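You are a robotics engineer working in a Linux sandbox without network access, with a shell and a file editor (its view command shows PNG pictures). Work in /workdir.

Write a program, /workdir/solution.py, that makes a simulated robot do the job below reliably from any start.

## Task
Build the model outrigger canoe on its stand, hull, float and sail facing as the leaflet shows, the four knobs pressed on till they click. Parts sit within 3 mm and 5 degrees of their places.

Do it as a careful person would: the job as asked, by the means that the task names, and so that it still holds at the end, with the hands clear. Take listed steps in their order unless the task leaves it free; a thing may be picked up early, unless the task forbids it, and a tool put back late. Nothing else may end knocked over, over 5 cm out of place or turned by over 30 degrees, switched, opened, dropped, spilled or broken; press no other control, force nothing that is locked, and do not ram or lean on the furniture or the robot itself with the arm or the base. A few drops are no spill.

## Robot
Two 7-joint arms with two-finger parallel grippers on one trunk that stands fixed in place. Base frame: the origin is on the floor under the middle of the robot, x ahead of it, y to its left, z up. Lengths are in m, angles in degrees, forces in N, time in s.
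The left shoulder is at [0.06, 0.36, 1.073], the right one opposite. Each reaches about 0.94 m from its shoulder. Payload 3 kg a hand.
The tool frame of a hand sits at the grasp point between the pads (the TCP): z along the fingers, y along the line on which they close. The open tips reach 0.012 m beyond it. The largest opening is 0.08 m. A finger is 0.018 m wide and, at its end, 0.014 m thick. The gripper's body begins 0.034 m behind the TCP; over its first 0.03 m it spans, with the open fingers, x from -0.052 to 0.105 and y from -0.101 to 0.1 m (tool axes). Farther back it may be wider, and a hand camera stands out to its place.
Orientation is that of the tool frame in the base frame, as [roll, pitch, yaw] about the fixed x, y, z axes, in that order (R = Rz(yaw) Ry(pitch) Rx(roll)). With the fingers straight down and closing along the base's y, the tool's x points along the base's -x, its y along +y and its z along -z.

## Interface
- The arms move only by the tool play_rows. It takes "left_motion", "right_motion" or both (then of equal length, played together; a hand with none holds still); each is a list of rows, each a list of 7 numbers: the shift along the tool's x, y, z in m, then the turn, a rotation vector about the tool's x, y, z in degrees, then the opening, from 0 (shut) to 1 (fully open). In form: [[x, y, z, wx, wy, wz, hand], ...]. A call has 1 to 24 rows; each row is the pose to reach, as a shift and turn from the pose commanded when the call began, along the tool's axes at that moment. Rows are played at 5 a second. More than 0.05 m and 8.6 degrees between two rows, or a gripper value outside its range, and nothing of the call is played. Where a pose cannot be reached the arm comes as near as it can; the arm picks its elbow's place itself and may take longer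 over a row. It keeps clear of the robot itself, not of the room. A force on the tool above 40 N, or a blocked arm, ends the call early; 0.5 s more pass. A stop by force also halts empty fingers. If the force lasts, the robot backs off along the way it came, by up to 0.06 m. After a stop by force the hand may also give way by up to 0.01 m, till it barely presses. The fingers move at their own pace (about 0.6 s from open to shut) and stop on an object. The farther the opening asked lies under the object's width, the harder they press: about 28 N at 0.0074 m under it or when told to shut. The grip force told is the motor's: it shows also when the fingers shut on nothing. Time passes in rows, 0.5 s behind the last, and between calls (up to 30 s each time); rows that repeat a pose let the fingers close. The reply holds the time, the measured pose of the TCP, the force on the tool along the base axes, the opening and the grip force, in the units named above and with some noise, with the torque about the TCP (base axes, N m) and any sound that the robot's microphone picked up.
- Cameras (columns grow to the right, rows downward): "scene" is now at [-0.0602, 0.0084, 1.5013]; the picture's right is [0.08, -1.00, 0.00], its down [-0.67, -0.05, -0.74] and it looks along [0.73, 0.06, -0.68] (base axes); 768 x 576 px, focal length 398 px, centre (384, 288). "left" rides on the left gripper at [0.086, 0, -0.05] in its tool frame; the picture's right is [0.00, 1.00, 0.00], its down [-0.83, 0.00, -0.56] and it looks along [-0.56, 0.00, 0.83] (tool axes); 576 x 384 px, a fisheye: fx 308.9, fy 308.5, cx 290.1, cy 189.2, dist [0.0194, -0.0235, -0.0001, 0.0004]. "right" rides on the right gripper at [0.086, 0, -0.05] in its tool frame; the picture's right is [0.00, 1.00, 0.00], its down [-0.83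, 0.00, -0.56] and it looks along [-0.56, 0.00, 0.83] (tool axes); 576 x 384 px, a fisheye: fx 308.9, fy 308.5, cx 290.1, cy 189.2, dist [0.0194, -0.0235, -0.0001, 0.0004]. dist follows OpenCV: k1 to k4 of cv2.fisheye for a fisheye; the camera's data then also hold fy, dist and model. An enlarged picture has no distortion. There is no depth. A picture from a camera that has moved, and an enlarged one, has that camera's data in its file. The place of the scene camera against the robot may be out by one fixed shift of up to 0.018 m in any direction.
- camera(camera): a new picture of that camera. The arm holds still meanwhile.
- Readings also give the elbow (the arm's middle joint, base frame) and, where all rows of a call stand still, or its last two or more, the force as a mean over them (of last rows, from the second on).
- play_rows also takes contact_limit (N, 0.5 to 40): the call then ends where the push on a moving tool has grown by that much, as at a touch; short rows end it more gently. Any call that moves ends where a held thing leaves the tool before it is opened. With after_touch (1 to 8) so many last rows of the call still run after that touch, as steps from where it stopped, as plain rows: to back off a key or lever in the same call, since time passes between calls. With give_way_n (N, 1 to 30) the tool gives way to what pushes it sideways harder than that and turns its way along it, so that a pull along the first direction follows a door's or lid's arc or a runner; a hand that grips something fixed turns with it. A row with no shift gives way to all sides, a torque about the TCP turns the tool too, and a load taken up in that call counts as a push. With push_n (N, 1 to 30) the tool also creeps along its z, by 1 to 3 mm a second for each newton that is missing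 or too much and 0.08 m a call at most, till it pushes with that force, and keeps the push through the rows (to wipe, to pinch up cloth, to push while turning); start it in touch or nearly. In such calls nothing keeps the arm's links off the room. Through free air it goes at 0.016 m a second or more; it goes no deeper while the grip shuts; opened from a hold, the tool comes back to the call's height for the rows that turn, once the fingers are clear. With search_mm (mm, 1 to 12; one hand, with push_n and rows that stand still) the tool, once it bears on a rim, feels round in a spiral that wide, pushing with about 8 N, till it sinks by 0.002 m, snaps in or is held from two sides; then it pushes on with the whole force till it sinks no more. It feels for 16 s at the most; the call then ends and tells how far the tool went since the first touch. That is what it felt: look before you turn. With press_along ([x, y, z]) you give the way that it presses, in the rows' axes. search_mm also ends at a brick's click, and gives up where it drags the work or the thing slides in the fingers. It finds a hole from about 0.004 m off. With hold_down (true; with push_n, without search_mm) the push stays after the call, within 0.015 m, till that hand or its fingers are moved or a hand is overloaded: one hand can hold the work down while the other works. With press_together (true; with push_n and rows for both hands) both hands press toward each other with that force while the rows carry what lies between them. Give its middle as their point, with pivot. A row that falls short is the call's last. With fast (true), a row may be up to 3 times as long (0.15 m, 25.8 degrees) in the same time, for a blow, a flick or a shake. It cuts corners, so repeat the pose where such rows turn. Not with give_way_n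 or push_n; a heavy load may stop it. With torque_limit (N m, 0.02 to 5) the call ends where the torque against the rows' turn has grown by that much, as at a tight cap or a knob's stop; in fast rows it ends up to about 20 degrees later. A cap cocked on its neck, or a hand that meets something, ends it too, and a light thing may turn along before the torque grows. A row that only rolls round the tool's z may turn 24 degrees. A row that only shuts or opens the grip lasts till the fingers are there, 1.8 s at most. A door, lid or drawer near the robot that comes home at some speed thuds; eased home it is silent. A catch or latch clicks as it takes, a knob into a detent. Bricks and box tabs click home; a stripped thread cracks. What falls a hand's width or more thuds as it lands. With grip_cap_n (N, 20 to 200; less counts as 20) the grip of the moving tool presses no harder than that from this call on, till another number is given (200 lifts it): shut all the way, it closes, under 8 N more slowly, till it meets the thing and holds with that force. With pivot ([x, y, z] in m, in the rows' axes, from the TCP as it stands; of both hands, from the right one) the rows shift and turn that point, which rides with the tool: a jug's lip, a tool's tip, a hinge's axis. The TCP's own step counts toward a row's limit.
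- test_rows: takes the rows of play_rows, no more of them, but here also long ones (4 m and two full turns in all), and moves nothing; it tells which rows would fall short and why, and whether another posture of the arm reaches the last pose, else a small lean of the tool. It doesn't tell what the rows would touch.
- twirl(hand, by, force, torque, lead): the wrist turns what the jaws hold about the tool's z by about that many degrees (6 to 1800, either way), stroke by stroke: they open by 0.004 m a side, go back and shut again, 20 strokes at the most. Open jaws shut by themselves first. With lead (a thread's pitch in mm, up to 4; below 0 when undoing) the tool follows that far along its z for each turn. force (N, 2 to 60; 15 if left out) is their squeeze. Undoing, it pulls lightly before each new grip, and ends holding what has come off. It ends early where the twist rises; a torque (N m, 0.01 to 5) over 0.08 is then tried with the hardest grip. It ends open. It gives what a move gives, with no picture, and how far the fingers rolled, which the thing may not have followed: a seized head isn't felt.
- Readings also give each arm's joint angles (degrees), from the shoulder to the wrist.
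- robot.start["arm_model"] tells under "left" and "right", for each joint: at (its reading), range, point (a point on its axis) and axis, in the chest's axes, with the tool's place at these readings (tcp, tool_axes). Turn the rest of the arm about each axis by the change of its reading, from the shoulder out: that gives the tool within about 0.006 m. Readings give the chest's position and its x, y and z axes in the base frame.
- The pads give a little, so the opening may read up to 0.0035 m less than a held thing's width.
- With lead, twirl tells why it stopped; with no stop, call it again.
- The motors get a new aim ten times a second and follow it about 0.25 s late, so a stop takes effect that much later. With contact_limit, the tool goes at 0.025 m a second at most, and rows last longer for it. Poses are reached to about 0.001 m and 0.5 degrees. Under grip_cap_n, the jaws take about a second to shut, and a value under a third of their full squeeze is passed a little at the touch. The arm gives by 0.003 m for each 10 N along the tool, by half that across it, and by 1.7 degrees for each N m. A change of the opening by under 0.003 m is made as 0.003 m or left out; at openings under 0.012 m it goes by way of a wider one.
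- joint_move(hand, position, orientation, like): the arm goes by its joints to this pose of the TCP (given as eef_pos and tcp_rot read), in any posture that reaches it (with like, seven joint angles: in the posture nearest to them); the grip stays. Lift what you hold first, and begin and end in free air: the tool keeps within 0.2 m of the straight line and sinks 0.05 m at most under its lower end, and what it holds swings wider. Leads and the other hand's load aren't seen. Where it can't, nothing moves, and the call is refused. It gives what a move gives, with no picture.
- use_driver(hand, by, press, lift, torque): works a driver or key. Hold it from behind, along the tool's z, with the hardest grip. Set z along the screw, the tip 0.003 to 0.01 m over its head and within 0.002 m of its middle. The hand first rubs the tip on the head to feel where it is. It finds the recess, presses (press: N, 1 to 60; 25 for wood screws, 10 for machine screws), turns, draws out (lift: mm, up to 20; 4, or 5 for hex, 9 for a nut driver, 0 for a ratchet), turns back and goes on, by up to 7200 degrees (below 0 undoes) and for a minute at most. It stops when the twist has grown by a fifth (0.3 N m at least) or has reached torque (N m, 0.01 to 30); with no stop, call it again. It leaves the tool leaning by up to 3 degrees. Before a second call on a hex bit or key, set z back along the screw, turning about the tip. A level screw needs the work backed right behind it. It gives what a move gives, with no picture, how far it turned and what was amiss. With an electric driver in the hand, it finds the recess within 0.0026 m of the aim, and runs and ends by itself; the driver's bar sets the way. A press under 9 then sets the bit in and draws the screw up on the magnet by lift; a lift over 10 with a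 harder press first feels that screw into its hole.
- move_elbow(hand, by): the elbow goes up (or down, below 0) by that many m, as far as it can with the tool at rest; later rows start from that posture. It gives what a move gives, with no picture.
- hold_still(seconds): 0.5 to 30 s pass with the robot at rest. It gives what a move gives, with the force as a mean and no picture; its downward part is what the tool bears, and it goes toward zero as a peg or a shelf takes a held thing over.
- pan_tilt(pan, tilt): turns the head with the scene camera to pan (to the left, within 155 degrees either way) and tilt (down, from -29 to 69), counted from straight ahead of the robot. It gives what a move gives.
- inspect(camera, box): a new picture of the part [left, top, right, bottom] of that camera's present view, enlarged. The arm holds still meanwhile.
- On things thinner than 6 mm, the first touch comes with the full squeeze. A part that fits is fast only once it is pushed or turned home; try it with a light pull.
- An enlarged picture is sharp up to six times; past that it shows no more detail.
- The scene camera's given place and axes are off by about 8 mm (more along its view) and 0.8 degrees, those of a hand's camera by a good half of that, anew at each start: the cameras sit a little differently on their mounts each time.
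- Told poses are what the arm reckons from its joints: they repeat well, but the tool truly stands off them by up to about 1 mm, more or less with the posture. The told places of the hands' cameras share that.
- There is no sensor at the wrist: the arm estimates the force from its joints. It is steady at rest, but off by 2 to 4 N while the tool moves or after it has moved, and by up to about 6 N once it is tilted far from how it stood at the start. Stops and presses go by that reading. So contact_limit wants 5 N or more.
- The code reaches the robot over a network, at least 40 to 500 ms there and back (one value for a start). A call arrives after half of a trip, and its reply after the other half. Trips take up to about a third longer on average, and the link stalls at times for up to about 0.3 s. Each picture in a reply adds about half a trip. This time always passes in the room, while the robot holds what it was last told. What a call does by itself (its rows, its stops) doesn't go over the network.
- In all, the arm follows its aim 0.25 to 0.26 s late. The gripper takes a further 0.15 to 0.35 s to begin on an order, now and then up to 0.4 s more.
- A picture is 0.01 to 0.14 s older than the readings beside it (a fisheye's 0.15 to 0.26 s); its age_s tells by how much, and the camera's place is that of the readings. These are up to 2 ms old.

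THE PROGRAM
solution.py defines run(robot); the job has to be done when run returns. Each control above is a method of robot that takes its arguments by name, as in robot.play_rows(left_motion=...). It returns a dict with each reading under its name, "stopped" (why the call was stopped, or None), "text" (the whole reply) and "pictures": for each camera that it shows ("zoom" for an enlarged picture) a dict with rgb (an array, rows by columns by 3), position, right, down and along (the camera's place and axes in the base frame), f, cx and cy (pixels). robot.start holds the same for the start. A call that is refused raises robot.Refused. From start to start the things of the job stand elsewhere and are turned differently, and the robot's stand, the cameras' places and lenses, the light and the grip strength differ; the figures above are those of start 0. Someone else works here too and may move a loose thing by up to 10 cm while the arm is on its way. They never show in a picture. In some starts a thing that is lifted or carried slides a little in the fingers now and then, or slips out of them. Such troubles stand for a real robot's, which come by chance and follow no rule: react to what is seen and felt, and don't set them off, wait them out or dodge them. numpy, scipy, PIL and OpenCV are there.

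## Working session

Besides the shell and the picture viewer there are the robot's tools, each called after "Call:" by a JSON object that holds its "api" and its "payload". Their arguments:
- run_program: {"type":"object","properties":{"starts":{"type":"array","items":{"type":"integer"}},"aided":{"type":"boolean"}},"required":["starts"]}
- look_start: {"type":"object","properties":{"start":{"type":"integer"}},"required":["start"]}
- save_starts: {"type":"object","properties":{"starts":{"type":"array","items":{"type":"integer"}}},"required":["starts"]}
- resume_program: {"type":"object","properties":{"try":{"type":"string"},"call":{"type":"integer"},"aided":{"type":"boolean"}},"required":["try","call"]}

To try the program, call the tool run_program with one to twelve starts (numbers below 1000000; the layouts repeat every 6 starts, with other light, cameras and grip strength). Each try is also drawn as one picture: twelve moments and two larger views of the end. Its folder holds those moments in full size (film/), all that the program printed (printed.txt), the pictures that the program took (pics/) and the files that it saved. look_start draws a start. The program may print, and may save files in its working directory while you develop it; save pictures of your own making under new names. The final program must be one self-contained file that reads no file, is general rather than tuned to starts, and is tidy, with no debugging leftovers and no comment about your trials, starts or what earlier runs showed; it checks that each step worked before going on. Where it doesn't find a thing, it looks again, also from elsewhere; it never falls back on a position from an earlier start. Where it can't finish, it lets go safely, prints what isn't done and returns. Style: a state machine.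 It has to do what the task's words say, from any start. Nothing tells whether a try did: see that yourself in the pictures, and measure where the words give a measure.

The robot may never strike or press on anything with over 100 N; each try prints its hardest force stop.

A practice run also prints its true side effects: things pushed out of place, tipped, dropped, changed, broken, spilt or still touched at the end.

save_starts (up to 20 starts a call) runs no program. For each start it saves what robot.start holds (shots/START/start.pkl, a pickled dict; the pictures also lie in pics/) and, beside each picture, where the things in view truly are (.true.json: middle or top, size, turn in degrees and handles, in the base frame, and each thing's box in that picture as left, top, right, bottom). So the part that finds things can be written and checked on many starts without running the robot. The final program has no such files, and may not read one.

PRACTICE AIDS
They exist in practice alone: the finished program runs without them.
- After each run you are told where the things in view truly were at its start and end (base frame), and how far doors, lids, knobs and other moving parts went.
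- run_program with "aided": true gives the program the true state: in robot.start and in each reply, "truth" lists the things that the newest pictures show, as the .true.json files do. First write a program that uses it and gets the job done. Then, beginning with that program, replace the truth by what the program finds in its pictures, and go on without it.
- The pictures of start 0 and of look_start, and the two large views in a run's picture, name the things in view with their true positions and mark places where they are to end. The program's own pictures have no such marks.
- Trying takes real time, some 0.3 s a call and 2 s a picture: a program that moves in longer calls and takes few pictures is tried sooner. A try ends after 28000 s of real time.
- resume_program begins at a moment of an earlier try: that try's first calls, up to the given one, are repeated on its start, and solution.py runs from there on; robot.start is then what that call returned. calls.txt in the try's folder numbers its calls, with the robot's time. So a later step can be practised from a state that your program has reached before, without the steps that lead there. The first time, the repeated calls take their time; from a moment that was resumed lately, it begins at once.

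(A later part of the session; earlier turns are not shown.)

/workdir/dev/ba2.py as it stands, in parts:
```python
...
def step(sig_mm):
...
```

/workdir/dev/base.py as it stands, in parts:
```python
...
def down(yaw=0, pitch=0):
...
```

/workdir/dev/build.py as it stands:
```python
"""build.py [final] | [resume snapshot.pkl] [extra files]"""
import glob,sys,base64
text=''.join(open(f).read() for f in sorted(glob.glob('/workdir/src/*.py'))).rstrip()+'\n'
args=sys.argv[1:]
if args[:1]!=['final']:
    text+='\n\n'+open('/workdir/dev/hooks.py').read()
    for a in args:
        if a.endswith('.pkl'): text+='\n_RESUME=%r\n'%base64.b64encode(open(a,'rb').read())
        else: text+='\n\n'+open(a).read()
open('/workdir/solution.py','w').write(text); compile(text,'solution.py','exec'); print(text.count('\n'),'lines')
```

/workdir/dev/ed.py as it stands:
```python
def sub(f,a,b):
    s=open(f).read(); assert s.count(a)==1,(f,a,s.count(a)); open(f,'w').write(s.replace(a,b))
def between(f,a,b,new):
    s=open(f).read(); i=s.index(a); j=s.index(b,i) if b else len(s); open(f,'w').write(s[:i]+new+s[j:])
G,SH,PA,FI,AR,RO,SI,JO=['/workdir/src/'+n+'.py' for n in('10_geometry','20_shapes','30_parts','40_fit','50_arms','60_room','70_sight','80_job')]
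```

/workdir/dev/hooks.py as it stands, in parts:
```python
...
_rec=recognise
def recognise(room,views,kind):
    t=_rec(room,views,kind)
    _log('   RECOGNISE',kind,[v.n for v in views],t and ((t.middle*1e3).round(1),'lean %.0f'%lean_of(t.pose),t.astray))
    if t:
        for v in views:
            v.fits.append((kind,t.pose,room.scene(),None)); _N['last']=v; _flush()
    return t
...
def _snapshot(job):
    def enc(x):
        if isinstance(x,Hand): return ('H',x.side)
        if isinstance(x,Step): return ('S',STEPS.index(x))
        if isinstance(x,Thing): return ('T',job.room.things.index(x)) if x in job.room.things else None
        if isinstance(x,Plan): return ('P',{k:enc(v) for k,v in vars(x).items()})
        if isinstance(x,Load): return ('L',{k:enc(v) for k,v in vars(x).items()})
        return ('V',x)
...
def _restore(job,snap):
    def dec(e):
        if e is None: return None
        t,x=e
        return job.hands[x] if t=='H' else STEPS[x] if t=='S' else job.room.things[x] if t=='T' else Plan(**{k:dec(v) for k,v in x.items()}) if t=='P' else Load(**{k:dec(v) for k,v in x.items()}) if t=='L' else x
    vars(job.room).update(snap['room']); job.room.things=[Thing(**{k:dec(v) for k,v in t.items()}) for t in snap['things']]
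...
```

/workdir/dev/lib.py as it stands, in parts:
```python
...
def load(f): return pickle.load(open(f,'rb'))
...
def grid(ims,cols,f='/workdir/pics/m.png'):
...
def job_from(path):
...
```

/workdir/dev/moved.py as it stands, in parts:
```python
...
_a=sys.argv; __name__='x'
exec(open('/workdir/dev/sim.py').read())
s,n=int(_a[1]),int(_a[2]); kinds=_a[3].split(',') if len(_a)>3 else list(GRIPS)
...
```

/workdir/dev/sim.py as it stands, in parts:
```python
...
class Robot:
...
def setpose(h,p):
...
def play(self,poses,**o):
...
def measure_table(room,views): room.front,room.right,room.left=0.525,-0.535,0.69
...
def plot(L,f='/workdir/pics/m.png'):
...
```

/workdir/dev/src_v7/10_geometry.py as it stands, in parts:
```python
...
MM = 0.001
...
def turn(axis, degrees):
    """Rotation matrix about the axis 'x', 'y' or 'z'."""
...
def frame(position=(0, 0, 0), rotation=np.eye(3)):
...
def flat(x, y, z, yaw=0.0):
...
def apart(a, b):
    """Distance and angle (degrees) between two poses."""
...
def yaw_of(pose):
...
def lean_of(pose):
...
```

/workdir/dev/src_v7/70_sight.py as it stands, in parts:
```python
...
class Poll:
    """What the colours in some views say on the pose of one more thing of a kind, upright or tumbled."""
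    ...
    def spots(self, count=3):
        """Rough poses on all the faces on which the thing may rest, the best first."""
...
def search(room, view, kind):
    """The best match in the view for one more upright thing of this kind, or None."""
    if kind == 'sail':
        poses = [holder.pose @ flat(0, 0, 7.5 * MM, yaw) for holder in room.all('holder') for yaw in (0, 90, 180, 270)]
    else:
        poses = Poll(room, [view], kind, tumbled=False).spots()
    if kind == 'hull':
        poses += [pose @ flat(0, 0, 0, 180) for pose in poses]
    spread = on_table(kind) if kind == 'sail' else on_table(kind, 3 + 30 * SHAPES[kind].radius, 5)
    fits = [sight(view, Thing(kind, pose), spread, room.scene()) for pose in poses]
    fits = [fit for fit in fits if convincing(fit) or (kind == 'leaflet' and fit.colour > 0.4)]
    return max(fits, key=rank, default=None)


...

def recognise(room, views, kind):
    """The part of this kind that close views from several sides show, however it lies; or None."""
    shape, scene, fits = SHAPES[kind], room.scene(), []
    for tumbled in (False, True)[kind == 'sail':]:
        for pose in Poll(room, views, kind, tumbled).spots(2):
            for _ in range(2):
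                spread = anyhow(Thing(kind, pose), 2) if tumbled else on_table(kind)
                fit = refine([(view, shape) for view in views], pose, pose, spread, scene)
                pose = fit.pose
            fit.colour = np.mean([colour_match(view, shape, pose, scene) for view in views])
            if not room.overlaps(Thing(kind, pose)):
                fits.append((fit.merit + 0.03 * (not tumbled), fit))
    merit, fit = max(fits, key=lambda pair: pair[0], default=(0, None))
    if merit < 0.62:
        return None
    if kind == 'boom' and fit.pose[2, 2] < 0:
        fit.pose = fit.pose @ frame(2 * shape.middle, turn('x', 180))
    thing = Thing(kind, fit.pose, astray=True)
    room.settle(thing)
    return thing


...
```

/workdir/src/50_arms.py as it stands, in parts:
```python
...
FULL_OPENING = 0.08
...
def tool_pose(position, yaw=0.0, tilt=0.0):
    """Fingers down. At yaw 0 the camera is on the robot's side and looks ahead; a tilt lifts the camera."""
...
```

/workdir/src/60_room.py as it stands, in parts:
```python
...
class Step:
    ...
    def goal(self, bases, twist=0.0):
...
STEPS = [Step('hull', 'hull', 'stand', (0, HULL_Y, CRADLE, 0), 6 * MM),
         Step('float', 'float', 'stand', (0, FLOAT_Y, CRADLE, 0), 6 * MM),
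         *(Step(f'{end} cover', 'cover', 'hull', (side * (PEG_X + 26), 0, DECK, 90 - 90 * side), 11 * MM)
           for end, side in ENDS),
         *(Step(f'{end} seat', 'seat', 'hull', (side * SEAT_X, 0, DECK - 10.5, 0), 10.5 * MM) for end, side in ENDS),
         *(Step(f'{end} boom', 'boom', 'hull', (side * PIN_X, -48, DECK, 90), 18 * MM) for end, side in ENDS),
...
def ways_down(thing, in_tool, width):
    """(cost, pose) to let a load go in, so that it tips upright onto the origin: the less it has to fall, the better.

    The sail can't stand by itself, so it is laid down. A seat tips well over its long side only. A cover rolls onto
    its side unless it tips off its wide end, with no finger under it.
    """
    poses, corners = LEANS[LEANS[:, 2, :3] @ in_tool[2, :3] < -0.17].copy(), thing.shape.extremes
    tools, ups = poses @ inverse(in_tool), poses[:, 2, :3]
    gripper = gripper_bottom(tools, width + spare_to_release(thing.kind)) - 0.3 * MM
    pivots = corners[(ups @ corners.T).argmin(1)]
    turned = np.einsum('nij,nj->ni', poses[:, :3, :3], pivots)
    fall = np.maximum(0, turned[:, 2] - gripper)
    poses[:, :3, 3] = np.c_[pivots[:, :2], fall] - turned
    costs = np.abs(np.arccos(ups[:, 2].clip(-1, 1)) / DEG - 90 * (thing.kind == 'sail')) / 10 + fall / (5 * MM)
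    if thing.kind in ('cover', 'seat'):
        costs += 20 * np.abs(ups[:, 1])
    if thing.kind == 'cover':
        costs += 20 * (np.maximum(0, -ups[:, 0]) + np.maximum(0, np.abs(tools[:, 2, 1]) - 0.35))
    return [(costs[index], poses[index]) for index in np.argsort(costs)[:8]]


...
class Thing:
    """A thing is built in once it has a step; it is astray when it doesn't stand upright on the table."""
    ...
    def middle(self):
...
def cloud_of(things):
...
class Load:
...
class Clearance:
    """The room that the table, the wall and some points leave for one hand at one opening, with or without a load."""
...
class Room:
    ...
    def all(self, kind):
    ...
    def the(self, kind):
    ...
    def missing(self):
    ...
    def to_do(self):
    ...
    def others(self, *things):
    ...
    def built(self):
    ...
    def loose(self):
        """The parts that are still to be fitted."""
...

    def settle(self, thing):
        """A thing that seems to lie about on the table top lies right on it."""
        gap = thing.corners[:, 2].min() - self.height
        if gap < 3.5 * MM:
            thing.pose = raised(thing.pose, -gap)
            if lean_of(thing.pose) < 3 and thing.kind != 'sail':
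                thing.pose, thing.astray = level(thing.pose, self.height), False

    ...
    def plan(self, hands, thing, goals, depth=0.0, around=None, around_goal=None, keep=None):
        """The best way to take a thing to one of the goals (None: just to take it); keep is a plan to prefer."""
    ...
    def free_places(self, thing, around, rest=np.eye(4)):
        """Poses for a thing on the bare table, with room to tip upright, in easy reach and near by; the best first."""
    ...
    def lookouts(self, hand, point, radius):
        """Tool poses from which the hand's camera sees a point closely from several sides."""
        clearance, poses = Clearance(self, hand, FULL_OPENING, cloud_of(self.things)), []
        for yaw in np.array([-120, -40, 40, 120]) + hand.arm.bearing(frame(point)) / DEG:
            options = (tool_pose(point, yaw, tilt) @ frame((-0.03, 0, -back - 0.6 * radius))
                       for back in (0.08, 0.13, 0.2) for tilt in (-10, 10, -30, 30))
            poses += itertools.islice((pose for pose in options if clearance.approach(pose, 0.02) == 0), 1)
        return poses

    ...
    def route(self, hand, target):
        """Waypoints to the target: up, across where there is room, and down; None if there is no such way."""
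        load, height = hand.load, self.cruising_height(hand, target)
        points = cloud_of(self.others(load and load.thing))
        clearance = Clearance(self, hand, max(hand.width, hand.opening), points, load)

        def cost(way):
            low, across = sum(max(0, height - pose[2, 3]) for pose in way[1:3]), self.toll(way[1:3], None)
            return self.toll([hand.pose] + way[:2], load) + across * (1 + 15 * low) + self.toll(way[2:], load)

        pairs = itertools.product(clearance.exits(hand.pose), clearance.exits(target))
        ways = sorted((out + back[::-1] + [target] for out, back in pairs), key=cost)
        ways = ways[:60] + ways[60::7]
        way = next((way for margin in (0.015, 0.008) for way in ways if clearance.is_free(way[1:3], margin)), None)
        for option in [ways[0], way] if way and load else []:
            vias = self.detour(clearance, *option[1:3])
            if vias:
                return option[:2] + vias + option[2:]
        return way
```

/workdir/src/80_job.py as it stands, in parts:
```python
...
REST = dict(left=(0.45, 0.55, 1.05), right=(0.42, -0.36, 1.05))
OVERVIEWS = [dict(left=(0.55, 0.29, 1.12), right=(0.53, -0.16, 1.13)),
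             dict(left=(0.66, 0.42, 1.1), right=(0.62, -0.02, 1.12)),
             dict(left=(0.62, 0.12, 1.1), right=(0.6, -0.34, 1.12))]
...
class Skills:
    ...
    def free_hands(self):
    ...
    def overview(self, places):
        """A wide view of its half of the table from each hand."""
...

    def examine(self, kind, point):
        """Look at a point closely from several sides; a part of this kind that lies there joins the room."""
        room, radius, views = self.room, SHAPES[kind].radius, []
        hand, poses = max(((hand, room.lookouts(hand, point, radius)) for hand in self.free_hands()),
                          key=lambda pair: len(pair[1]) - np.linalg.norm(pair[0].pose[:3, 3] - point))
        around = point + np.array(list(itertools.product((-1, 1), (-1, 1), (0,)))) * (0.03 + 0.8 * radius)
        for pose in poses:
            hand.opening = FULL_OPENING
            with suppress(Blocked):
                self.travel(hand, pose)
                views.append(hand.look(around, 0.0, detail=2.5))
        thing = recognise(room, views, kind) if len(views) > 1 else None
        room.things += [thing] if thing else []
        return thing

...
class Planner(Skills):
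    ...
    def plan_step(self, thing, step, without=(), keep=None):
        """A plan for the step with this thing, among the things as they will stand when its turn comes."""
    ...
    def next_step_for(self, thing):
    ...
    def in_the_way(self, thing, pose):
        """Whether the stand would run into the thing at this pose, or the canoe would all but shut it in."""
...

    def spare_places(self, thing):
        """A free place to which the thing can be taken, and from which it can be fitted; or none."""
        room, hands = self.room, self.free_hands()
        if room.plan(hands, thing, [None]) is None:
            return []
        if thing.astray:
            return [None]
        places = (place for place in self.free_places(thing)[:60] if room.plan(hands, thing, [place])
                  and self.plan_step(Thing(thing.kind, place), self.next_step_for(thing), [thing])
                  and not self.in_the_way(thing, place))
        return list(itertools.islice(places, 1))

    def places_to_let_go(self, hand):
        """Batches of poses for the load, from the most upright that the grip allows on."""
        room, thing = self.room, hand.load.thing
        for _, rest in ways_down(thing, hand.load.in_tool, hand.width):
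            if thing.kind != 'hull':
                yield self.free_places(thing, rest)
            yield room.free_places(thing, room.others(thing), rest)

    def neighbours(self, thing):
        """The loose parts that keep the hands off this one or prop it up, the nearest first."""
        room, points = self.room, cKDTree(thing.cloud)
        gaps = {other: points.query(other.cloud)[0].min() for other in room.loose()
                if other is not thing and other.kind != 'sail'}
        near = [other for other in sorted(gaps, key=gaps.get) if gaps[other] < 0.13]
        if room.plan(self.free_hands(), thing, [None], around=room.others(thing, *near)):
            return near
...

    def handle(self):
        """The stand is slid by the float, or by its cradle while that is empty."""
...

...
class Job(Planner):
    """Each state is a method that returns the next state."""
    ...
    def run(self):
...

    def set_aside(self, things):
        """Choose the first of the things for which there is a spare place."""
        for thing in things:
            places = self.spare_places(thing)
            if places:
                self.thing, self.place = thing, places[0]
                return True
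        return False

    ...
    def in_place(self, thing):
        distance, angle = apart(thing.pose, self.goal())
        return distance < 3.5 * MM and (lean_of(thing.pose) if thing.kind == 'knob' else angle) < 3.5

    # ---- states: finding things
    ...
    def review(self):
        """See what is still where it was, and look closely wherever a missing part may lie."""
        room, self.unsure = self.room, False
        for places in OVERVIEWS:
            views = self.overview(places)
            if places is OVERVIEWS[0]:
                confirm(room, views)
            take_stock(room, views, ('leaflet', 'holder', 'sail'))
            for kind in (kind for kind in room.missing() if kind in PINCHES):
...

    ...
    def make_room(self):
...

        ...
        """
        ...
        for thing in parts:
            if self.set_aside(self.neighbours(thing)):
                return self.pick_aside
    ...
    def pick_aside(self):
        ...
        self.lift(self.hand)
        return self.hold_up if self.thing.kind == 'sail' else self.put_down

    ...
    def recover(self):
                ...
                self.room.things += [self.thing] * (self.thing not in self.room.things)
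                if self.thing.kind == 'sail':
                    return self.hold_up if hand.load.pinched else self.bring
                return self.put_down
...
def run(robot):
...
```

```bash
cd /workdir; cat > /tmp/e.py <<'E'
exec(open('/workdir/dev/ed.py').read())
sub(SI,'''def recognise(room, views, kind):
    """The part of this kind that close views from several sides show, however it lies; or None."""
''','''def recognise(room, views, kind, guesses):
    """The part of this kind that close views from several sides show, however it lies; or None."""
''')
sub(SI,"        for pose in Poll(room, views, kind, tumbled).spots(2):\n","        for pose in Poll(room, views, kind, tumbled).spots(2) + list(guesses) * tumbled:\n")
sub(JO,"    def examine(self, kind, point):","    def examine(self, kind, point, guesses=()):")
sub(JO,"recognise(room, views, kind) if","recognise(room, views, kind, guesses) if")
sub(JO,'''        distance, angle = apart(thing.pose, self.goal())
        return distance < 3.5 * MM and (lean_of(thing.pose) if thing.kind == 'knob' else angle) < 3.5
''','''        """The sail's height is hard to see from above, and it leans within its play."""
        (distance, angle), slack = apart(thing.pose, self.goal()), 4.5 if thing.kind == 'sail' else 3.5
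        return distance < slack * MM and (lean_of(thing.pose) if thing.kind == 'knob' else angle) < slack

    def was_lost_at_joint(self):
        return (self.thing is not None and self.thing.kind == self.step.kind and self.thing.kind in self.room.missing()
                and self.thing not in self.room.things and apart(self.thing.pose, self.goal())[0] < 0.04)
''')
sub(JO,'''        room, self.unsure = self.room, False
        for places in OVERVIEWS:
            views = self.overview(places)
''','''        room, self.unsure = self.room, False
        if self.was_lost_at_joint():
            self.examine(self.step.kind, Thing(self.step.kind, self.goal()).middle, [self.goal()])
        for places in OVERVIEWS:
            views = self.overview(places)
''')
sub('/workdir/dev/sim.py',"def recognise(room,views,kind):","def recognise(room,views,kind,g=()):")
sub('/workdir/dev/hooks.py',"def recognise(room,views,kind):\n    t=_rec(room,views,kind)","def recognise(room,views,kind,g):\n    t=_rec(room,views,kind,g)")
E
python3 /tmp/e.py; awk 'length>120' src/*.py; grep -n "recognise" dev/*.py | cut -c1-120; python3 dev/build.py runs/053_start68/s0640_recover.pkl; cat /tmp/mv1.txt /tmp/mv2.txt
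```

```text
dev/hooks.py:42:_rec=recognise
dev/hooks.py:43:def recognise(room,views,kind,g):
dev/sim.py:91:def recognise(room,views,kind,g=()):
2512 lines
0 hull 0 of 8
0 float 0 of 8
0 bow cover 0 of 8
0 stern cover 0 of 8
0 bow seat 0 of 8
0 stern seat 0 of 8
3 hull 0 of 8
3 float 0 of 8
3 bow cover 0 of 8
3 stern cover 0 of 8
3 bow seat 0 of 8
3 stern seat 0 of 8
```

Call:
{"api": "resume_program", "payload": {"try": "053_start68", "call": 640}}

```text
start 68: the program ran to its end; ended at 3204 s after 1383 calls; force stops 0; side effects: cn hull on the floor; cn float on the floor; cn cover0 on the floor; cn seat0 on the floor; cn boom0 on the floor; cn knob2 on the floor; picture: runs/054_start68/film.png
truly, at the start (base frame, m): canoe stand middle [0.812, 0.076, 0.751], turned -86.0 degrees; canoe hull middle [0.673, 0.027, 0.772], turned -91.0 degrees; outrigger float middle [0.95, 0.273, 0.772], turned 5.0 degrees; canoe sail middle [0.861, -0.255, 0.859], turned 171.0 degrees; deck cover middle [0.785, 0.361, 0.763], turned 176.0 degrees; canoe seat middle [0.649, 0.298, 0.749], turned -108.0 degrees; cross boom middle [0.805, -0.115, 0.745], turned -2.0 degrees; deck cover middle [0.894, 0.451, 0.763], turned 29.0 degrees; canoe seat middle [0.66, 0.367, 0.749], turned -65.0 degrees; cross boom middle [0.828, -0.168, 0.745], turned 6.0 degrees; boom knob middle [0.623, -0.209, 0.747], turned -152.0 degrees; boom knob middle [0.708, -0.278, 0.747], turned -169.0 degrees; boom knob middle [0.613, -0.061, 0.747], turned -162.0 degrees; boom knob middle [0.672, -0.231, 0.747], turned 158.0 degrees; mast holder middle [0.801, -0.246, 0.756], turned 171.0 degrees
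truly, at the end (base frame, m): canoe stand middle [0.624, 0.074, 0.751], turned -90.0 degrees; canoe hull middle [0.42, 0.006, 0.036], turned -122.0 degrees; outrigger float middle [0.41, -0.089, 0.042], turned -121.0 degrees; canoe sail middle [0.091, 0.373, 0.004], turned 59.0 degrees; deck cover middle [0.284, -0.043, 0.023], turned -123.0 degrees; canoe seat middle [0.288, 0.359, 0.011], turned 120.0 degrees; cross boom middle [0.385, -0.092, 0.023], turned 86.0 degrees; deck cover middle [0.566, 0.26, 0.007], turned 24.0 degrees; canoe seat middle [0.387, 0.322, 0.011], turned -139.0 degrees; cross boom middle [0.446, 0.007, 0.016], turned 84.0 degrees; boom knob middle [0.548, 0.153, 0.765], turned -121.0 degrees; boom knob middle [0.382, -0.14, 0.012], turned -73.0 degrees; boom knob middle [0.388, -0.045, 0.008], turned 147.0 degrees; boom knob middle [0.44, -0.041, 0.008], turned 4.0 degrees
Trouble: no sail is in sight
Trouble: no sail is in sight
Trouble: no sail is in sight
Trouble: no sail is in sight
Trouble: no sail is in sight
Trouble: no sail is in sight
Trouble: no sail is in sight
Trouble: no sail is in sight
Trouble: no sail is in sight
Trouble: the right arm was stopped: it fell short
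Trouble: no sail is in sight
Trouble: no sail is in sight
Trouble: the sail is not where it was
Not done: sail
```

```bash
cd /workdir; grep -n -E "^==|SAY|RECOG" runs/054_start68/log.txt | cut -c1-170 | head -12; echo ...; grep -n -E "RECOG.*array|stopped|thud|leant|sound|heard|SAY Trouble: the" runs/054_start68/log.txt | cut -c1-260 | head; cat /tmp/mv1.txt /tmp/mv2.txt | grep -v " 0 of"
```

```text
1:== recover sail (call 640, 1s cpu)
2:== review sail (call 640, 1s cpu)
35:   RECOGNISE sail [3, 4, 5, 6] None
66:   RECOGNISE sail [9, 10, 11, 12] None
102:   RECOGNISE sail [15, 16, 17, 18] None
119:== choose sail (call 755, 27s cpu)
120:SAY Trouble: no sail is in sight
121:== recover sail (call 755, 27s cpu)
123:== review sail (call 756, 27s cpu)
156:   RECOGNISE sail [21, 22, 23, 24] None
189:   RECOGNISE sail [27, 28, 29, 30] None
224:   RECOGNISE sail [33, 34, 35, 36] None
...
1168:SAY Trouble: the right arm was stopped: it fell short
1255:c1870 2961.5 play_rows r 3  [626.4  -6.8 910.7] yaw -84 F [ 0.6 -4.3  0.8] w 79.7 g 0 j3 8 j7 109 ey -0.26 heard: pop
1412:   RECOGNISE sail [210, 211, 212, 213] (array([692.3, 623.4, 798.2]), 'lean 69', True)
1441:SAY Trouble: the sail is not where it was
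  FAIL 0 bow boom []  p:boom <moved boom [ 804. -192.]> recover: p_aside:knob [r 0/0] p_aside:knob [r 0/0] p_aside:knob [r 0/0] p_aside:knob [r 0/0] p_aside:knob [r 0/0] p_aside:knob [r 0/0] p_aside:knob [r 0/0] p_aside:knob [r 0/0] p_aside:knob [r 0/0] p_aside:knob [r 0/0] p_aside:knob [r 0/0] p_aside:knob [r 0/0] p_aside:knob [r 0/0] p_aside:knob [r 0/0] p_aside:knob [r 0/0] p_aside:knob [r 0/0] p_aside:knob [r 0/0] p_aside:knob [r 0/0] p_aside:knob [r 0/0] p_aside:knob [r 0/0] p_aside:knob [r 0/0] p_aside:knob [r 0/0] p_aside:knob [r 0/0] p_aside:knob [r 0/0] p_aside:knob [r 0/0] p_aside:knob [r 0/0] p_aside:knob [r 0/0] p_aside:knob [r 0/0] p_aside:knob [r 0/0]
0 bow boom 1 of 8
  FAIL 1 float ['no grip serves the float']  p:float <moved float [909. 293.]> recover: p_aside:seat [l 0/0] p_aside:cover [l 0/0] recover:
1 float 1 of 8
  FAIL 4 stern cover ['no cover is in sight']  p:cover <moved cover [1010.  363.]> recover: recover: recover: recover:
4 stern cover 1 of 8
  FAIL 5 stern boom ['no grip serves the stern boom']  p:boom <moved boom [ 859. -226.]> recover: recover:
5 stern boom 1 of 8
  FAIL 5 stern knob of the float ['no grip serves the stern knob of the float']  p:knob <moved knob [ 871. -282.]> recover: recover:
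  FAIL 5 stern knob of the float ['2 views', 'no grip serves the stern knob of the float']  p:knob <moved knob [ 858. -230.]> recover: recover:
  FAIL 5 stern knob of the float ['2 views', 'no grip serves the stern knob of the float']  p:knob <moved knob [ 895. -160.]> recover: recover:
  FAIL 5 stern knob of the float ['no grip serves the stern knob of the float']  p:knob <moved knob [ 856. -281.]> recover: recover:
  FAIL 5 stern knob of the float ['2 views', 'no grip serves the stern knob of the float']  p:knob <moved knob [ 893. -177.]> recover: recover:
5 stern knob of the float 5 of 8
```

View /workdir/runs/054_start68/film.png

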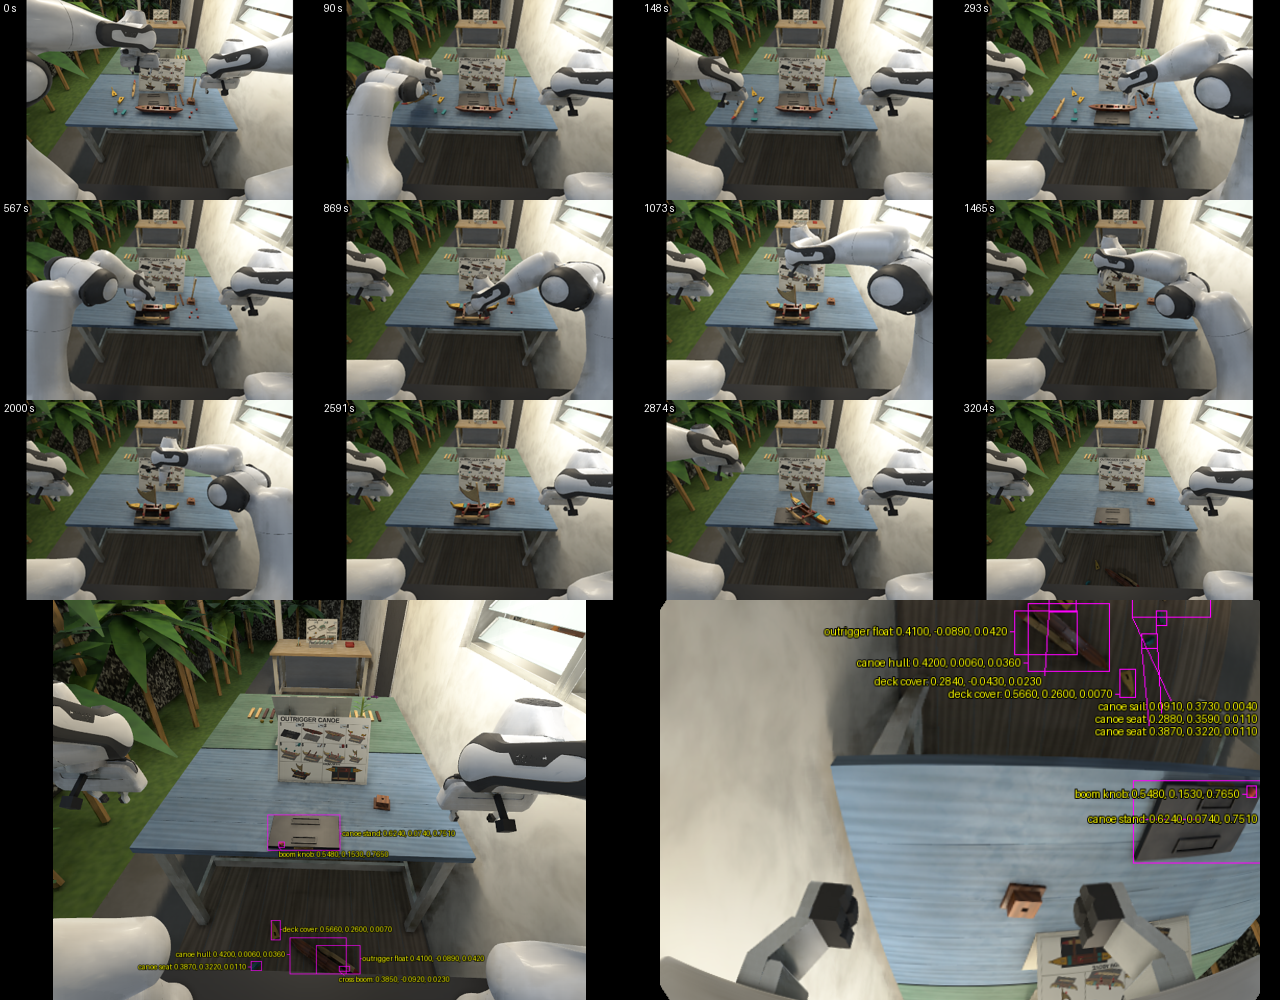

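```bash
cd /workdir; sed -n '3,8p;1160,1170p' runs/054_start68/log.txt | cut -c1-200; python3 - <<'E'
import pickle
s=pickle.load(open('/workdir/runs/053_start68/s0640_recover.pkl','rb')); print('thing in snapshot:',s['job']['thing'])
E
grep -c " of 8" /tmp/mv1.txt /tmp/mv2.txt; ls dev/cases; pgrep -af moved.py
```

```text
c641 985.6 play_rows r 6  [ 553.4 -137.7 1038.8] yaw 48 F [ 1.5 -0.7 -1.7] w 33.1 g 0 j3 5 j7 -24 ey -0.32 
c642 987.6 play_rows r 6  [ 439.2 -327.7 1048.8] yaw 7 F [ 1.6 -1.9  0.1] w 33.1 g 0 j3 -4 j7 0 ey -0.38 
c643 988.5 play_rows r 1  [ 420.6 -359.8 1049.9] yaw 0 F [-0.4 -1.1  0.2] w 33.1 g 0 j3 -6 j7 3 ey -0.38 
c644 991.5 play_rows l 6  [ 524.1  356.9 1103.6] yaw 0 F [ 3.6 -1.6  0.3] w 0.0 g 26 j3 5 j7 -2 ey 0.35 
c645 992.8 play_rows l 2  [ 550.   289.6 1119.7] yaw -0 F [ 3.3  0.2 -0.2] w 0.0 g 25 j3 11 j7 7 ey 0.34 
c646 993.9 play_rows l 2  [ 549.9  289.6 1120.1] yaw -0 F [2.7 0.  0.6] w 0.0 g 26 j3 11 j7 6 ey 0.34 
c1765 2786.0 play_rows r 6  [ 660.1 -194.4 1058.8] yaw -33 F [ 0.3 -2.6 -0.5] w 79.7 g 0 j3 7 j7 54 ey -0.33 
c1766 2787.9 play_rows r 6  [ 720.4  -50.  1001.2] yaw -65 F [ 1.8 -1.7 -0.6] w 79.7 g 0 j3 7 j7 91 ey -0.27 
c1767 2789.3 play_rows r 4  [760.6  46.7 961.1] yaw -86 F [ 0.5 -3.1 -0.4] w 79.7 g 0 j3 6 j7 114 ey -0.22 
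c1769 view 177 right f=334
c1770 2793.7 play_rows r 6  [686.1  57.6 994.6] yaw -71 F [ 1.9 -4.6  2.4] w 79.7 g 0 j3 6 j7 105 ey -0.22 
c1771 2795.6 play_rows r 6  [693.8  81.9 979.3] yaw -41 F [ 0.3 -4.2  2.5] w 79.7 g 0 j3 5 j7 85 ey -0.19 
c1772 2797.4 play_rows r 6  [701.1 101.4 981.8] yaw -16 F [-0.1 -6.1 24.2] w 79.9 g 1 j3 4 j7 70 ey -0.19 
c1773 2798.9 play_rows r 4  [696.5  90.9 979.2] yaw -31 F [-1.1 -3.5 33.3] w 79.7 g 0 j3 4 j7 78 ey -0.19 
SAY Trouble: the right arm was stopped: it fell short
== recover sail (call 1773, 262s cpu)
c1774 2800.6 play_rows r 4  [697.4  89.6 996.6] yaw -32 F [ 0.9 -2.7 -0.8] w 79.7 g 0 j3 4 j7 79 ey -0.19 
thing in snapshot: None
/tmp/mv1.txt:33
/tmp/mv2.txt:33
m0_50.pkl
m1_11.pkl
m4_25.pkl
m5_60.pkl
m5_73.pkl
m5_75.pkl
m5_76.pkl
m5_77.pkl
m5_79.pkl
```

```bash
cd /workdir; cat > /tmp/e.py <<'E'
exec(open('/workdir/dev/ed.py').read())
sub(RO,'''    def settle(self, thing):''','''    def sail_stands(self):
        """The poses in which the sail can stand: in its holder and, when its turn has come, in the hull."""
        poses = [holder.pose @ flat(0, 0, 7.5 * MM, yaw) for holder in self.all('holder') for yaw in (0, 90, 180, 270)]
        return poses + [step.goal(dict(hull=self.the('hull').pose)) for step in self.to_do()[:1] if step.kind == 'sail']

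    def obstacles(self, *but):
        """Points to keep off. A sail that is lost from sight may still stand somewhere, and it is tall."""
        unseen = [] if self.all('sail') else [Thing('sail', pose) for pose in self.sail_stands()]
        return cloud_of(self.others(*but) + unseen)

    def settle(self, thing):''')
sub(RO,"Clearance(self, hand, FULL_OPENING, cloud_of(self.things)), []","Clearance(self, hand, FULL_OPENING, self.obstacles()), []")
sub(RO,"""        points = cloud_of(self.others(load and load.thing))
        clearance = Clearance(self, hand, max(hand.width, hand.opening), points, load)
""","""        clearance = Clearance(self, hand, max(hand.width, hand.opening), self.obstacles(load and load.thing), load)
""")
sub(SI,'''    if kind == 'sail':
        poses = [holder.pose @ flat(0, 0, 7.5 * MM, yaw) for holder in room.all('holder') for yaw in (0, 90, 180, 270)]
    else:
        poses = Poll(room, [view], kind, tumbled=False).spots()
''','''    poses = room.sail_stands() if kind == 'sail' else Poll(room, [view], kind, tumbled=False).spots()
''')
H='/workdir/dev/hooks.py'
sub(H,"if x in job.room.things else None","if x in job.room.things else ('X',{k:enc(v) for k,v in vars(x).items()})")
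sub(H,"else Load(**{k:dec(v) for k,v in x.items()}) if t=='L' else x","else Load(**{k:dec(v) for k,v in x.items()}) if t=='L' else Thing(**{k:dec(v) for k,v in x.items()}) if t=='X' else x")
E
python3 /tmp/e.py; awk 'length>120' src/*.py; cat > dev/failcheck.py <<'E'
PATIENCE=9
_ip=Job.in_place; _once=[1]
def _i(self,thing):
    if _once and self.state_name=='check': _once.pop(); return False
    return _ip(self,thing)
Job.in_place=_i
_rs=_restore
def _restore(job,snap): _rs(job,snap); job.patience=PATIENCE
E
python3 dev/build.py runs/053_start68/s0638_check.pkl dev/failcheck.py
```

```text
2528 lines
```

Call:
{"api": "resume_program", "payload": {"try": "053_start68", "call": 638}}

```text
start 68: the program ran to its end; ended at 1085 s after 60 calls; force stops 0; side effects: none; picture: runs/055_start68/film.png
truly, at the start (base frame, m): canoe stand middle [0.812, 0.076, 0.751], turned -86.0 degrees; canoe hull middle [0.673, 0.027, 0.772], turned -91.0 degrees; outrigger float middle [0.95, 0.273, 0.772], turned 5.0 degrees; canoe sail middle [0.861, -0.255, 0.859], turned 171.0 degrees; deck cover middle [0.785, 0.361, 0.763], turned 176.0 degrees; canoe seat middle [0.649, 0.298, 0.749], turned -108.0 degrees; cross boom middle [0.805, -0.115, 0.745], turned -2.0 degrees; deck cover middle [0.894, 0.451, 0.763], turned 29.0 degrees; canoe seat middle [0.66, 0.367, 0.749], turned -65.0 degrees; cross boom middle [0.828, -0.168, 0.745], turned 6.0 degrees; boom knob middle [0.623, -0.209, 0.747], turned -152.0 degrees; boom knob middle [0.708, -0.278, 0.747], turned -169.0 degrees; boom knob middle [0.613, -0.061, 0.747], turned -162.0 degrees; boom knob middle [0.672, -0.231, 0.747], turned 158.0 degrees; mast holder middle [0.801, -0.246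, 0.756], turned 171.0 degrees
truly, at the end (base frame, m): canoe stand middle [0.81, 0.072, 0.751], turned -90.0 degrees; canoe hull middle [0.855, 0.071, 0.789], turned -90.0 degrees; outrigger float middle [0.76, 0.072, 0.789], turned -90.0 degrees; canoe sail middle [0.855, 0.11, 0.889], turned -90.0 degrees; deck cover middle [0.853, -0.076, 0.826], turned -91.0 degrees; canoe seat middle [0.854, -0.013, 0.802], turned 90.0 degrees; cross boom middle [0.807, 0.014, 0.808], turned 0.0 degrees; deck cover middle [0.855, 0.219, 0.826], turned 91.0 degrees; canoe seat middle [0.855, 0.156, 0.802], turned 90.0 degrees; cross boom middle [0.807, 0.129, 0.808], turned 0.0 degrees; boom knob middle [0.855, 0.129, 0.821], turned -147.0 degrees; boom knob middle [0.759, 0.014, 0.821], turned -137.0 degrees; boom knob middle [0.854, 0.013, 0.821], turned 4.0 degrees; boom knob middle [0.76, 0.13, 0.821], turned 145.0 degrees
Trouble: the sail does not sit in its place
The canoe is built.
```

```bash
cd /workdir; grep -E "^==|SAY|RECOG|sail \[" runs/055_start68/log.txt | cut -c1-170; cat > dev/case.py <<'E'
"""case.py files: run the offline sim on from a saved situation (dev/cases/*.pkl, or a run's snapshot) till the step is done"""
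import sys
_a=sys.argv; __name__='x'
exec(open('/workdir/dev/sim.py').read())
def setup(f):
    global J,RNG
    RNG=np.random.default_rng(0); J=Job(Robot()); J.notes=[]; J.trace=['']; J.drop=J.move=J.drop_in=None
    for side,h in J.hands.items(): setpose(h,tool_pose(REST[side]))
    if 'cases' in f:
        d=load(f); J.world=[Thing(k,p,None if s is None else STEPS[s]) for k,p,s in d['things']]; J.work_place,J.stand_home=d['work'],d['home']
    else:
        j=job_from(f); J.world=j.room.things; J.work_place,J.stand_home=j.work_place,j.stand_home
    J.room.things=list(J.world); measure_table(J.room,0); J.step=J.room.to_do()[0]; J.calibrate=J.choose
    return J
if len(_a)>1 and _a[1].endswith('.pkl'):
  for f in _a[1:]:
    setup(f); t0=time.time(); J.run(); ok=any(n.startswith('The canoe is built') for n in J.notes)
    print(f[-26:],'OK' if ok else 'FAIL',round(time.time()-t0),[n[:70] for n in dict.fromkeys(J.notes) if n!='The canoe is built.'],' '.join(J.trace)[:600],flush=True)
E
cat > /tmp/p.py <<'E'
exec(open('/workdir/dev/case.py').read())
ims=[]
for f in ['m0_50','m1_11','m4_25','m5_60']:
    J=setup(f'/workdir/dev/cases/{f}.pkl'); plot(J.world,'/tmp/a.png'); ims.append(np.array(Image.open('/tmp/a.png').resize((770,350))))
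    ts=[t for t in J.room.loose() if t.kind==J.step.kind]
    for t in ts: print(f,t.kind,t.middle,yaw_of(t.pose),'take',bool(J.room.plan(J.free_hands(),t,[None])),'alone',bool(J.room.plan(J.free_hands(),t,[None],around=[])),'step alone',bool(J.plan_step(t,J.step,J.room.loose())),'neigh',[o.kind for o in J.neighbours(t)])
grid(ims,2)
E
export OMP_NUM_THREADS=1 OPENBLAS_NUM_THREADS=1; python3 /tmp/p.py
```

```text
== check sail (call 638, 1s cpu)
SAY Trouble: the sail does not sit in its place
== recover sail (call 640, 2s cpu)
== review sail (call 640, 2s cpu)
   RECOGNISE sail [2, 3, 4, 5] (array([670. , 112. , 888.6]), 'lean 2', True)
    sail [670. 112. 889.] -90 2 None ASTRAY
== choose sail (call 678, 9s cpu)
== fitted sail (call 678, 9s cpu)
== choose sail (call 678, 9s cpu)
== return_stand sail (call 678, 9s cpu)
== finish sail (call 693, 10s cpu)
SAY The canoe is built.
m0_50 boom [ 0.804 -0.192  0.745] -9.999999999999998 take False alone True step alone True neigh ['boom', 'knob', 'knob', 'knob']
m0_50 boom [ 0.809 -0.151  0.745] 2.0 take False alone True step alone True neigh ['boom', 'knob', 'knob']
m1_11 float [0.909 0.293 0.772] -1.0 take False alone True step alone False neigh ['cover']
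m4_25 cover [1.01  0.363 0.763] 180.0 take False alone False step alone False neigh []
m5_60 boom [ 0.859 -0.226  0.745] 6.000000000000001 take False alone True step alone True neigh []
```

View /workdir/pics/m.png

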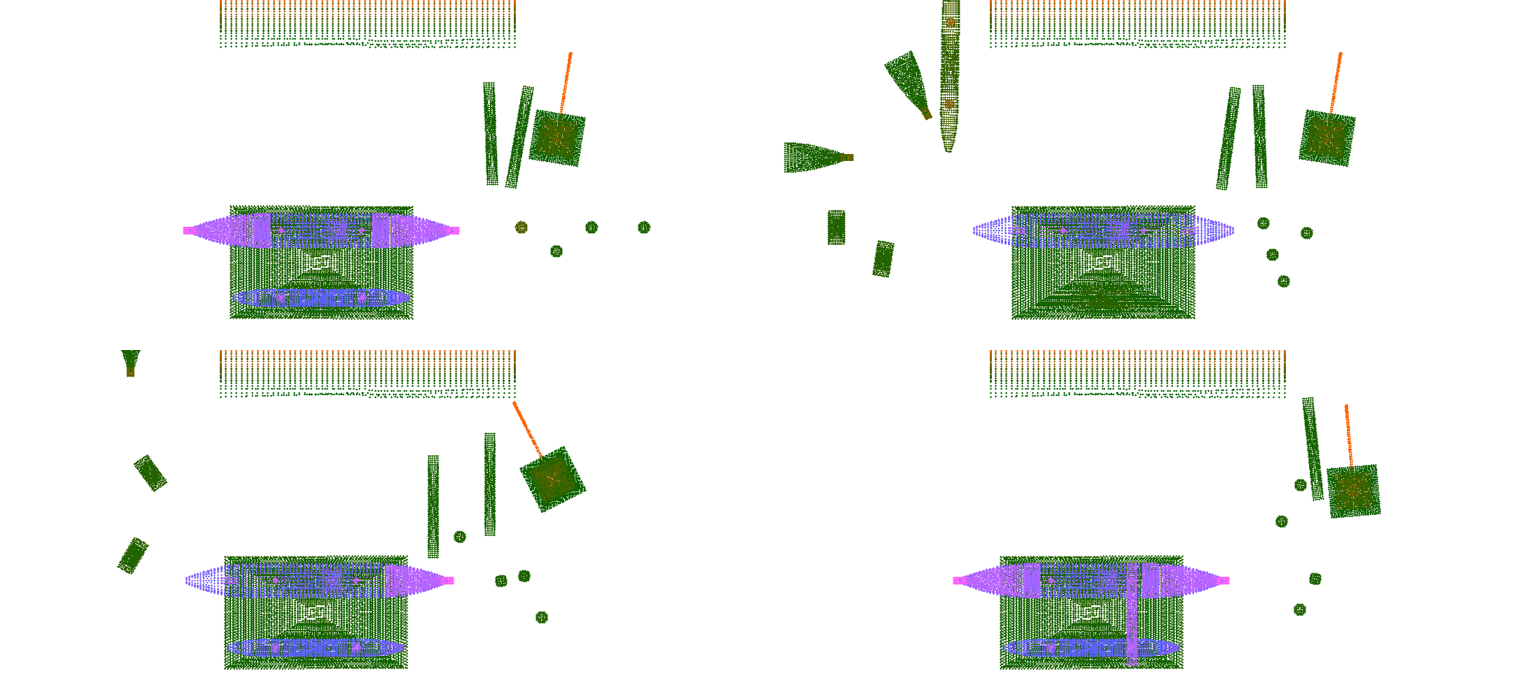

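```bash
cd /workdir; cp runs/053_start67/s0373_choose.pkl /tmp/c67.pkl; cat > /tmp/p.py <<'E'
exec(open('/workdir/dev/case.py').read())
for f in sorted(glob.glob('/workdir/dev/cases/*.pkl'))+['/tmp/c67.pkl']:
    J=setup(f); R=J.room; H=J.free_hands(); sail=R.the('sail')
    for t in [t for t in R.loose() if t.kind==J.step.kind]+(R.all('cover') if J.step.kind=='float' else []):
        a=Thing(t.kind,t.pose,astray=True)
        print(f[-10:],t.kind,t.middle[:2],'take',bool(R.plan(H,t,[None])),'pinch',bool(R.plan(H,a,[None],around=R.others(t))),'no sail',bool(R.plan(H,t,[None],around=R.others(t,sail))),'pinch no sail',bool(R.plan(H,a,[None],around=R.others(t,sail))),'sail takeable',bool(R.plan(H,sail,[None])),flush=True)
E
export OMP_NUM_THREADS=1 OPENBLAS_NUM_THREADS=1; python3 /tmp/p.py
```

```text
/m0_50.pkl boom [ 0.804 -0.192] take False pinch False no sail True pinch no sail True sail takeable True
/m0_50.pkl boom [ 0.809 -0.151] take False pinch False no sail True pinch no sail True sail takeable True
/m1_11.pkl float [0.909 0.293] take False pinch True no sail False pinch no sail True sail takeable True
/m1_11.pkl cover [0.874 0.345] take False pinch True no sail False pinch no sail True sail takeable True
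/m1_11.pkl cover [0.775 0.48 ] take True pinch True no sail True pinch no sail True sail takeable True
/m4_25.pkl cover [1.01  0.363] take False pinch False no sail False pinch no sail False sail takeable True
/m5_60.pkl boom [ 0.859 -0.226] take False pinch False no sail True pinch no sail True sail takeable True
/m5_73.pkl knob [ 0.871 -0.282] take False pinch False no sail True pinch no sail True sail takeable True
/m5_75.pkl knob [ 0.858 -0.23 ] take False pinch False no sail True pinch no sail True sail takeable True
/m5_76.pkl knob [ 0.895 -0.16 ] take False pinch True no sail True pinch no sail True sail takeable True
/m5_77.pkl knob [ 0.856 -0.281] take False pinch False no sail True pinch no sail True sail takeable True
/m5_79.pkl knob [ 0.893 -0.177] take False pinch True no sail True pinch no sail True sail takeable True
mp/c67.pkl boom [ 0.88  -0.186] take False pinch False no sail True pinch no sail True sail takeable True
```

```bash
cd /workdir; cat > /tmp/e.py <<'E'
exec(open('/workdir/dev/ed.py').read())
between(JO,"    def spare_places(self, thing):","    def places_to_let_go(",'''    def can_take(self, thing, without=()):
        return self.room.plan(self.free_hands(), thing, [None], around=self.room.others(thing, *without)) is not None

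    def spare_places(self, thing, shut_in=None):
        """A free place to which the thing can be taken, and from which it can be fitted; or none."""
        room, hands = self.room, self.free_hands()
        if not self.can_take(thing):
            return []
        if thing.astray:
            return [None]
        if thing.kind == 'sail':
            return self.places_to_lay(thing)
        places = self.free_places(thing)
        if shut_in:
            places = places[np.linalg.norm(places[:, :3, 3] - shut_in.middle, axis=1) > 0.16]
        places = (place for place in places[:60] if room.plan(hands, thing, [place])
                  and self.plan_step(Thing(thing.kind, place), self.next_step_for(thing), [thing])
                  and not self.in_the_way(thing, place))
        return list(itertools.islice(places, 1))

    def places_to_lay(self, sail):
        """A pose with the sail's foot on the table and its top low over it, where it can be taken up again; or none."""
        room, hands = self.room, self.free_hands()
        sides = [self.free_places(sail, frame((0, 0, 5 * MM), turn('x', lean)))[:1200:5] for lean in (-75, 75)]
        for places in (side[first:first + 20] for first in range(0, 240, 20) for side in sides):
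            plan = room.plan(hands, sail, places)
            if plan:
                place = places[plan.goal]
                lying = Thing('sail', place @ frame(rotation=turn('x', np.copysign(15, place[2, 1]))), astray=True)
                if room.plan(hands, lying, [None], around=room.others(sail)):
                    return [place]
        return []

''')
between(JO,"    def neighbours(self, thing):","    def handle(self):",'''    def blockers(self, thing):
        """As few loose parts as have to go to free this one, or else one that is next to it; the sail only at need."""
        points = cKDTree(thing.cloud)
        gaps = {other: points.query(other.cloud)[0].min() for other in self.room.loose() if other is not thing}
        near = [other for other in sorted(gaps, key=gaps.get) if gaps[other] < 0.13]
        if not self.can_take(thing, near):
            return [other for other in near if thing.astray and gaps[other] < 4 * MM]
        blockers = [other for other in near if self.can_take(other)]
        stuck = [thing] + [other for other in near if other not in blockers]
        freed = next((other for other in stuck if self.can_take(other, blockers)), None)
        for other in sorted(blockers[::-1], key=lambda other: other.kind != 'sail') if freed else []:
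            if self.can_take(freed, [kept for kept in blockers if kept is not other]):
                blockers.remove(other)
        return blockers if freed else []

''')
sub(JO,'''    def set_aside(self, things):
        """Choose the first of the things for which there is a spare place."""
        for thing in things:
            places = self.spare_places(thing)
''','''    def set_aside(self, things, shut_in=None):
        """Choose the first of the things for which there is a spare place, well off a thing that it shuts in."""
        for thing in things:
            places = self.spare_places(thing, shut_in)
''')
sub(JO,"if self.set_aside(self.neighbours(thing)):","if self.set_aside(self.blockers(thing), thing):")
sub(JO,"return self.hold_up if self.thing.kind == 'sail' else self.put_down","return self.hold_up if self.thing.kind == self.step.kind == 'sail' else self.put_down")
sub(JO,"                if self.thing.kind == 'sail':\n                    return self.hold_up","                if self.thing.kind == self.step.kind == 'sail':\n                    return self.hold_up")
sub(RO,"""    if thing.kind in ('cover', 'seat'):
        costs += 20 * np.abs(ups[:, 1])
""","""    if thing.kind in ('cover', 'seat', 'sail'):
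        costs += 20 * np.abs(ups[:, 0 if thing.kind == 'sail' else 1])
""")
sub(RO,"so it is laid down. A seat","so it is laid flat. A seat")
E
python3 /tmp/e.py; awk 'length>120' src/*.py; export OMP_NUM_THREADS=1 OPENBLAS_NUM_THREADS=1; cp /tmp/c67.pkl dev/c67.pkl
(timeout 550 python3 dev/case.py dev/cases/m5_73.pkl dev/cases/m5_77.pkl dev/cases/m5_76.pkl dev/cases/m1_11.pkl > /tmp/c2.txt 2>&1 &) ; timeout 550 python3 dev/case.py dev/c67.pkl dev/cases/m0_50.pkl dev/cases/m5_60.pkl; cat /tmp/c2.txt
```

```text
dev/c67.pkl OK 89 ['Trouble: there is no free way for the right hand']  p_aside:sail [r -9/-1] (let go lean 75 fall 0) <sail lean 90 [ 657. -335.]> p:boom [r -8/0] p:knob [r -0/-0] p:knob [r -0/-0] p:knob [r -8/-0] p:knob [r -16/-0] p_aside:sail [r 2/2] hold_up: p:sail [l -0/0] recover: recover: recover:
dev/cases/m0_50.pkl OK 65 []  p_aside:sail [r -24/0] (let go lean 75 fall 0) <sail lean 90 [634. 422.]> p:boom [r 0/0] p:boom [r 0/0] p:knob [r 0/0] p:knob [r 0/0] p:knob [r 0/0] p:knob [r -0/-0] p_aside:sail [l 2/2] hold_up: p:sail [r 0/-0]
dev/cases/m5_60.pkl OK 87 []  p_aside:sail [r -24/0] (let go lean 75 fall 0) <sail lean 90 [740. 337.]> p:boom [r -8/0] p:knob [r 0/0] p:knob [r 0/0] p:knob [r 0/0] p:knob [r 0/0] p_aside:sail [l 2/2] hold_up: p:sail [r 0/0]
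dev/cases/m5_73.pkl OK 33 []  p_aside:sail [r -16/0] (let go lean 75 fall 0) <sail lean 90 [ 634. -287.]> p:knob [r -8/0] p_aside:sail [r 2/-2] hold_up: p:sail [l 0/-0]
dev/cases/m5_77.pkl OK 33 []  p_aside:sail [r -16/0] (let go lean 75 fall 0) <sail lean 90 [ 634. -287.]> p:knob [r -8/0] p_aside:sail [r 2/-2] hold_up: p:sail [l 0/-0]
dev/cases/m5_76.pkl FAIL 20 ['Trouble: no grip serves the stern knob of the float', 'Not done: stern knob of the float, sail']  recover: recover: recover: recover:
dev/cases/m1_11.pkl FAIL 35 ['Trouble: no grip serves the float', 'Not done: float, bow cover, stern cover, bow seat, stern seat, bow boo']  recover: recover: recover: recover:
```

```bash
cd /workdir; python3 - <<'E'
exec(open('/workdir/dev/ed.py').read())
s=open(JO).read()
if "or other.kind == 'sail']" not in s:
    sub(JO,"if gaps[other] < 0.13]","if gaps[other] < 0.13 or other.kind == 'sail']")
E
awk 'length>120' src/*.py; python3 dev/build.py runs/053_start67/s0373_choose.pkl; export OMP_NUM_THREADS=1 OPENBLAS_NUM_THREADS=1; nohup python3 dev/case.py dev/cases/m5_76.pkl dev/cases/m5_79.pkl dev/cases/m5_75.pkl > /tmp/c2.txt 2>&1 &
```

```text
2544 lines
```

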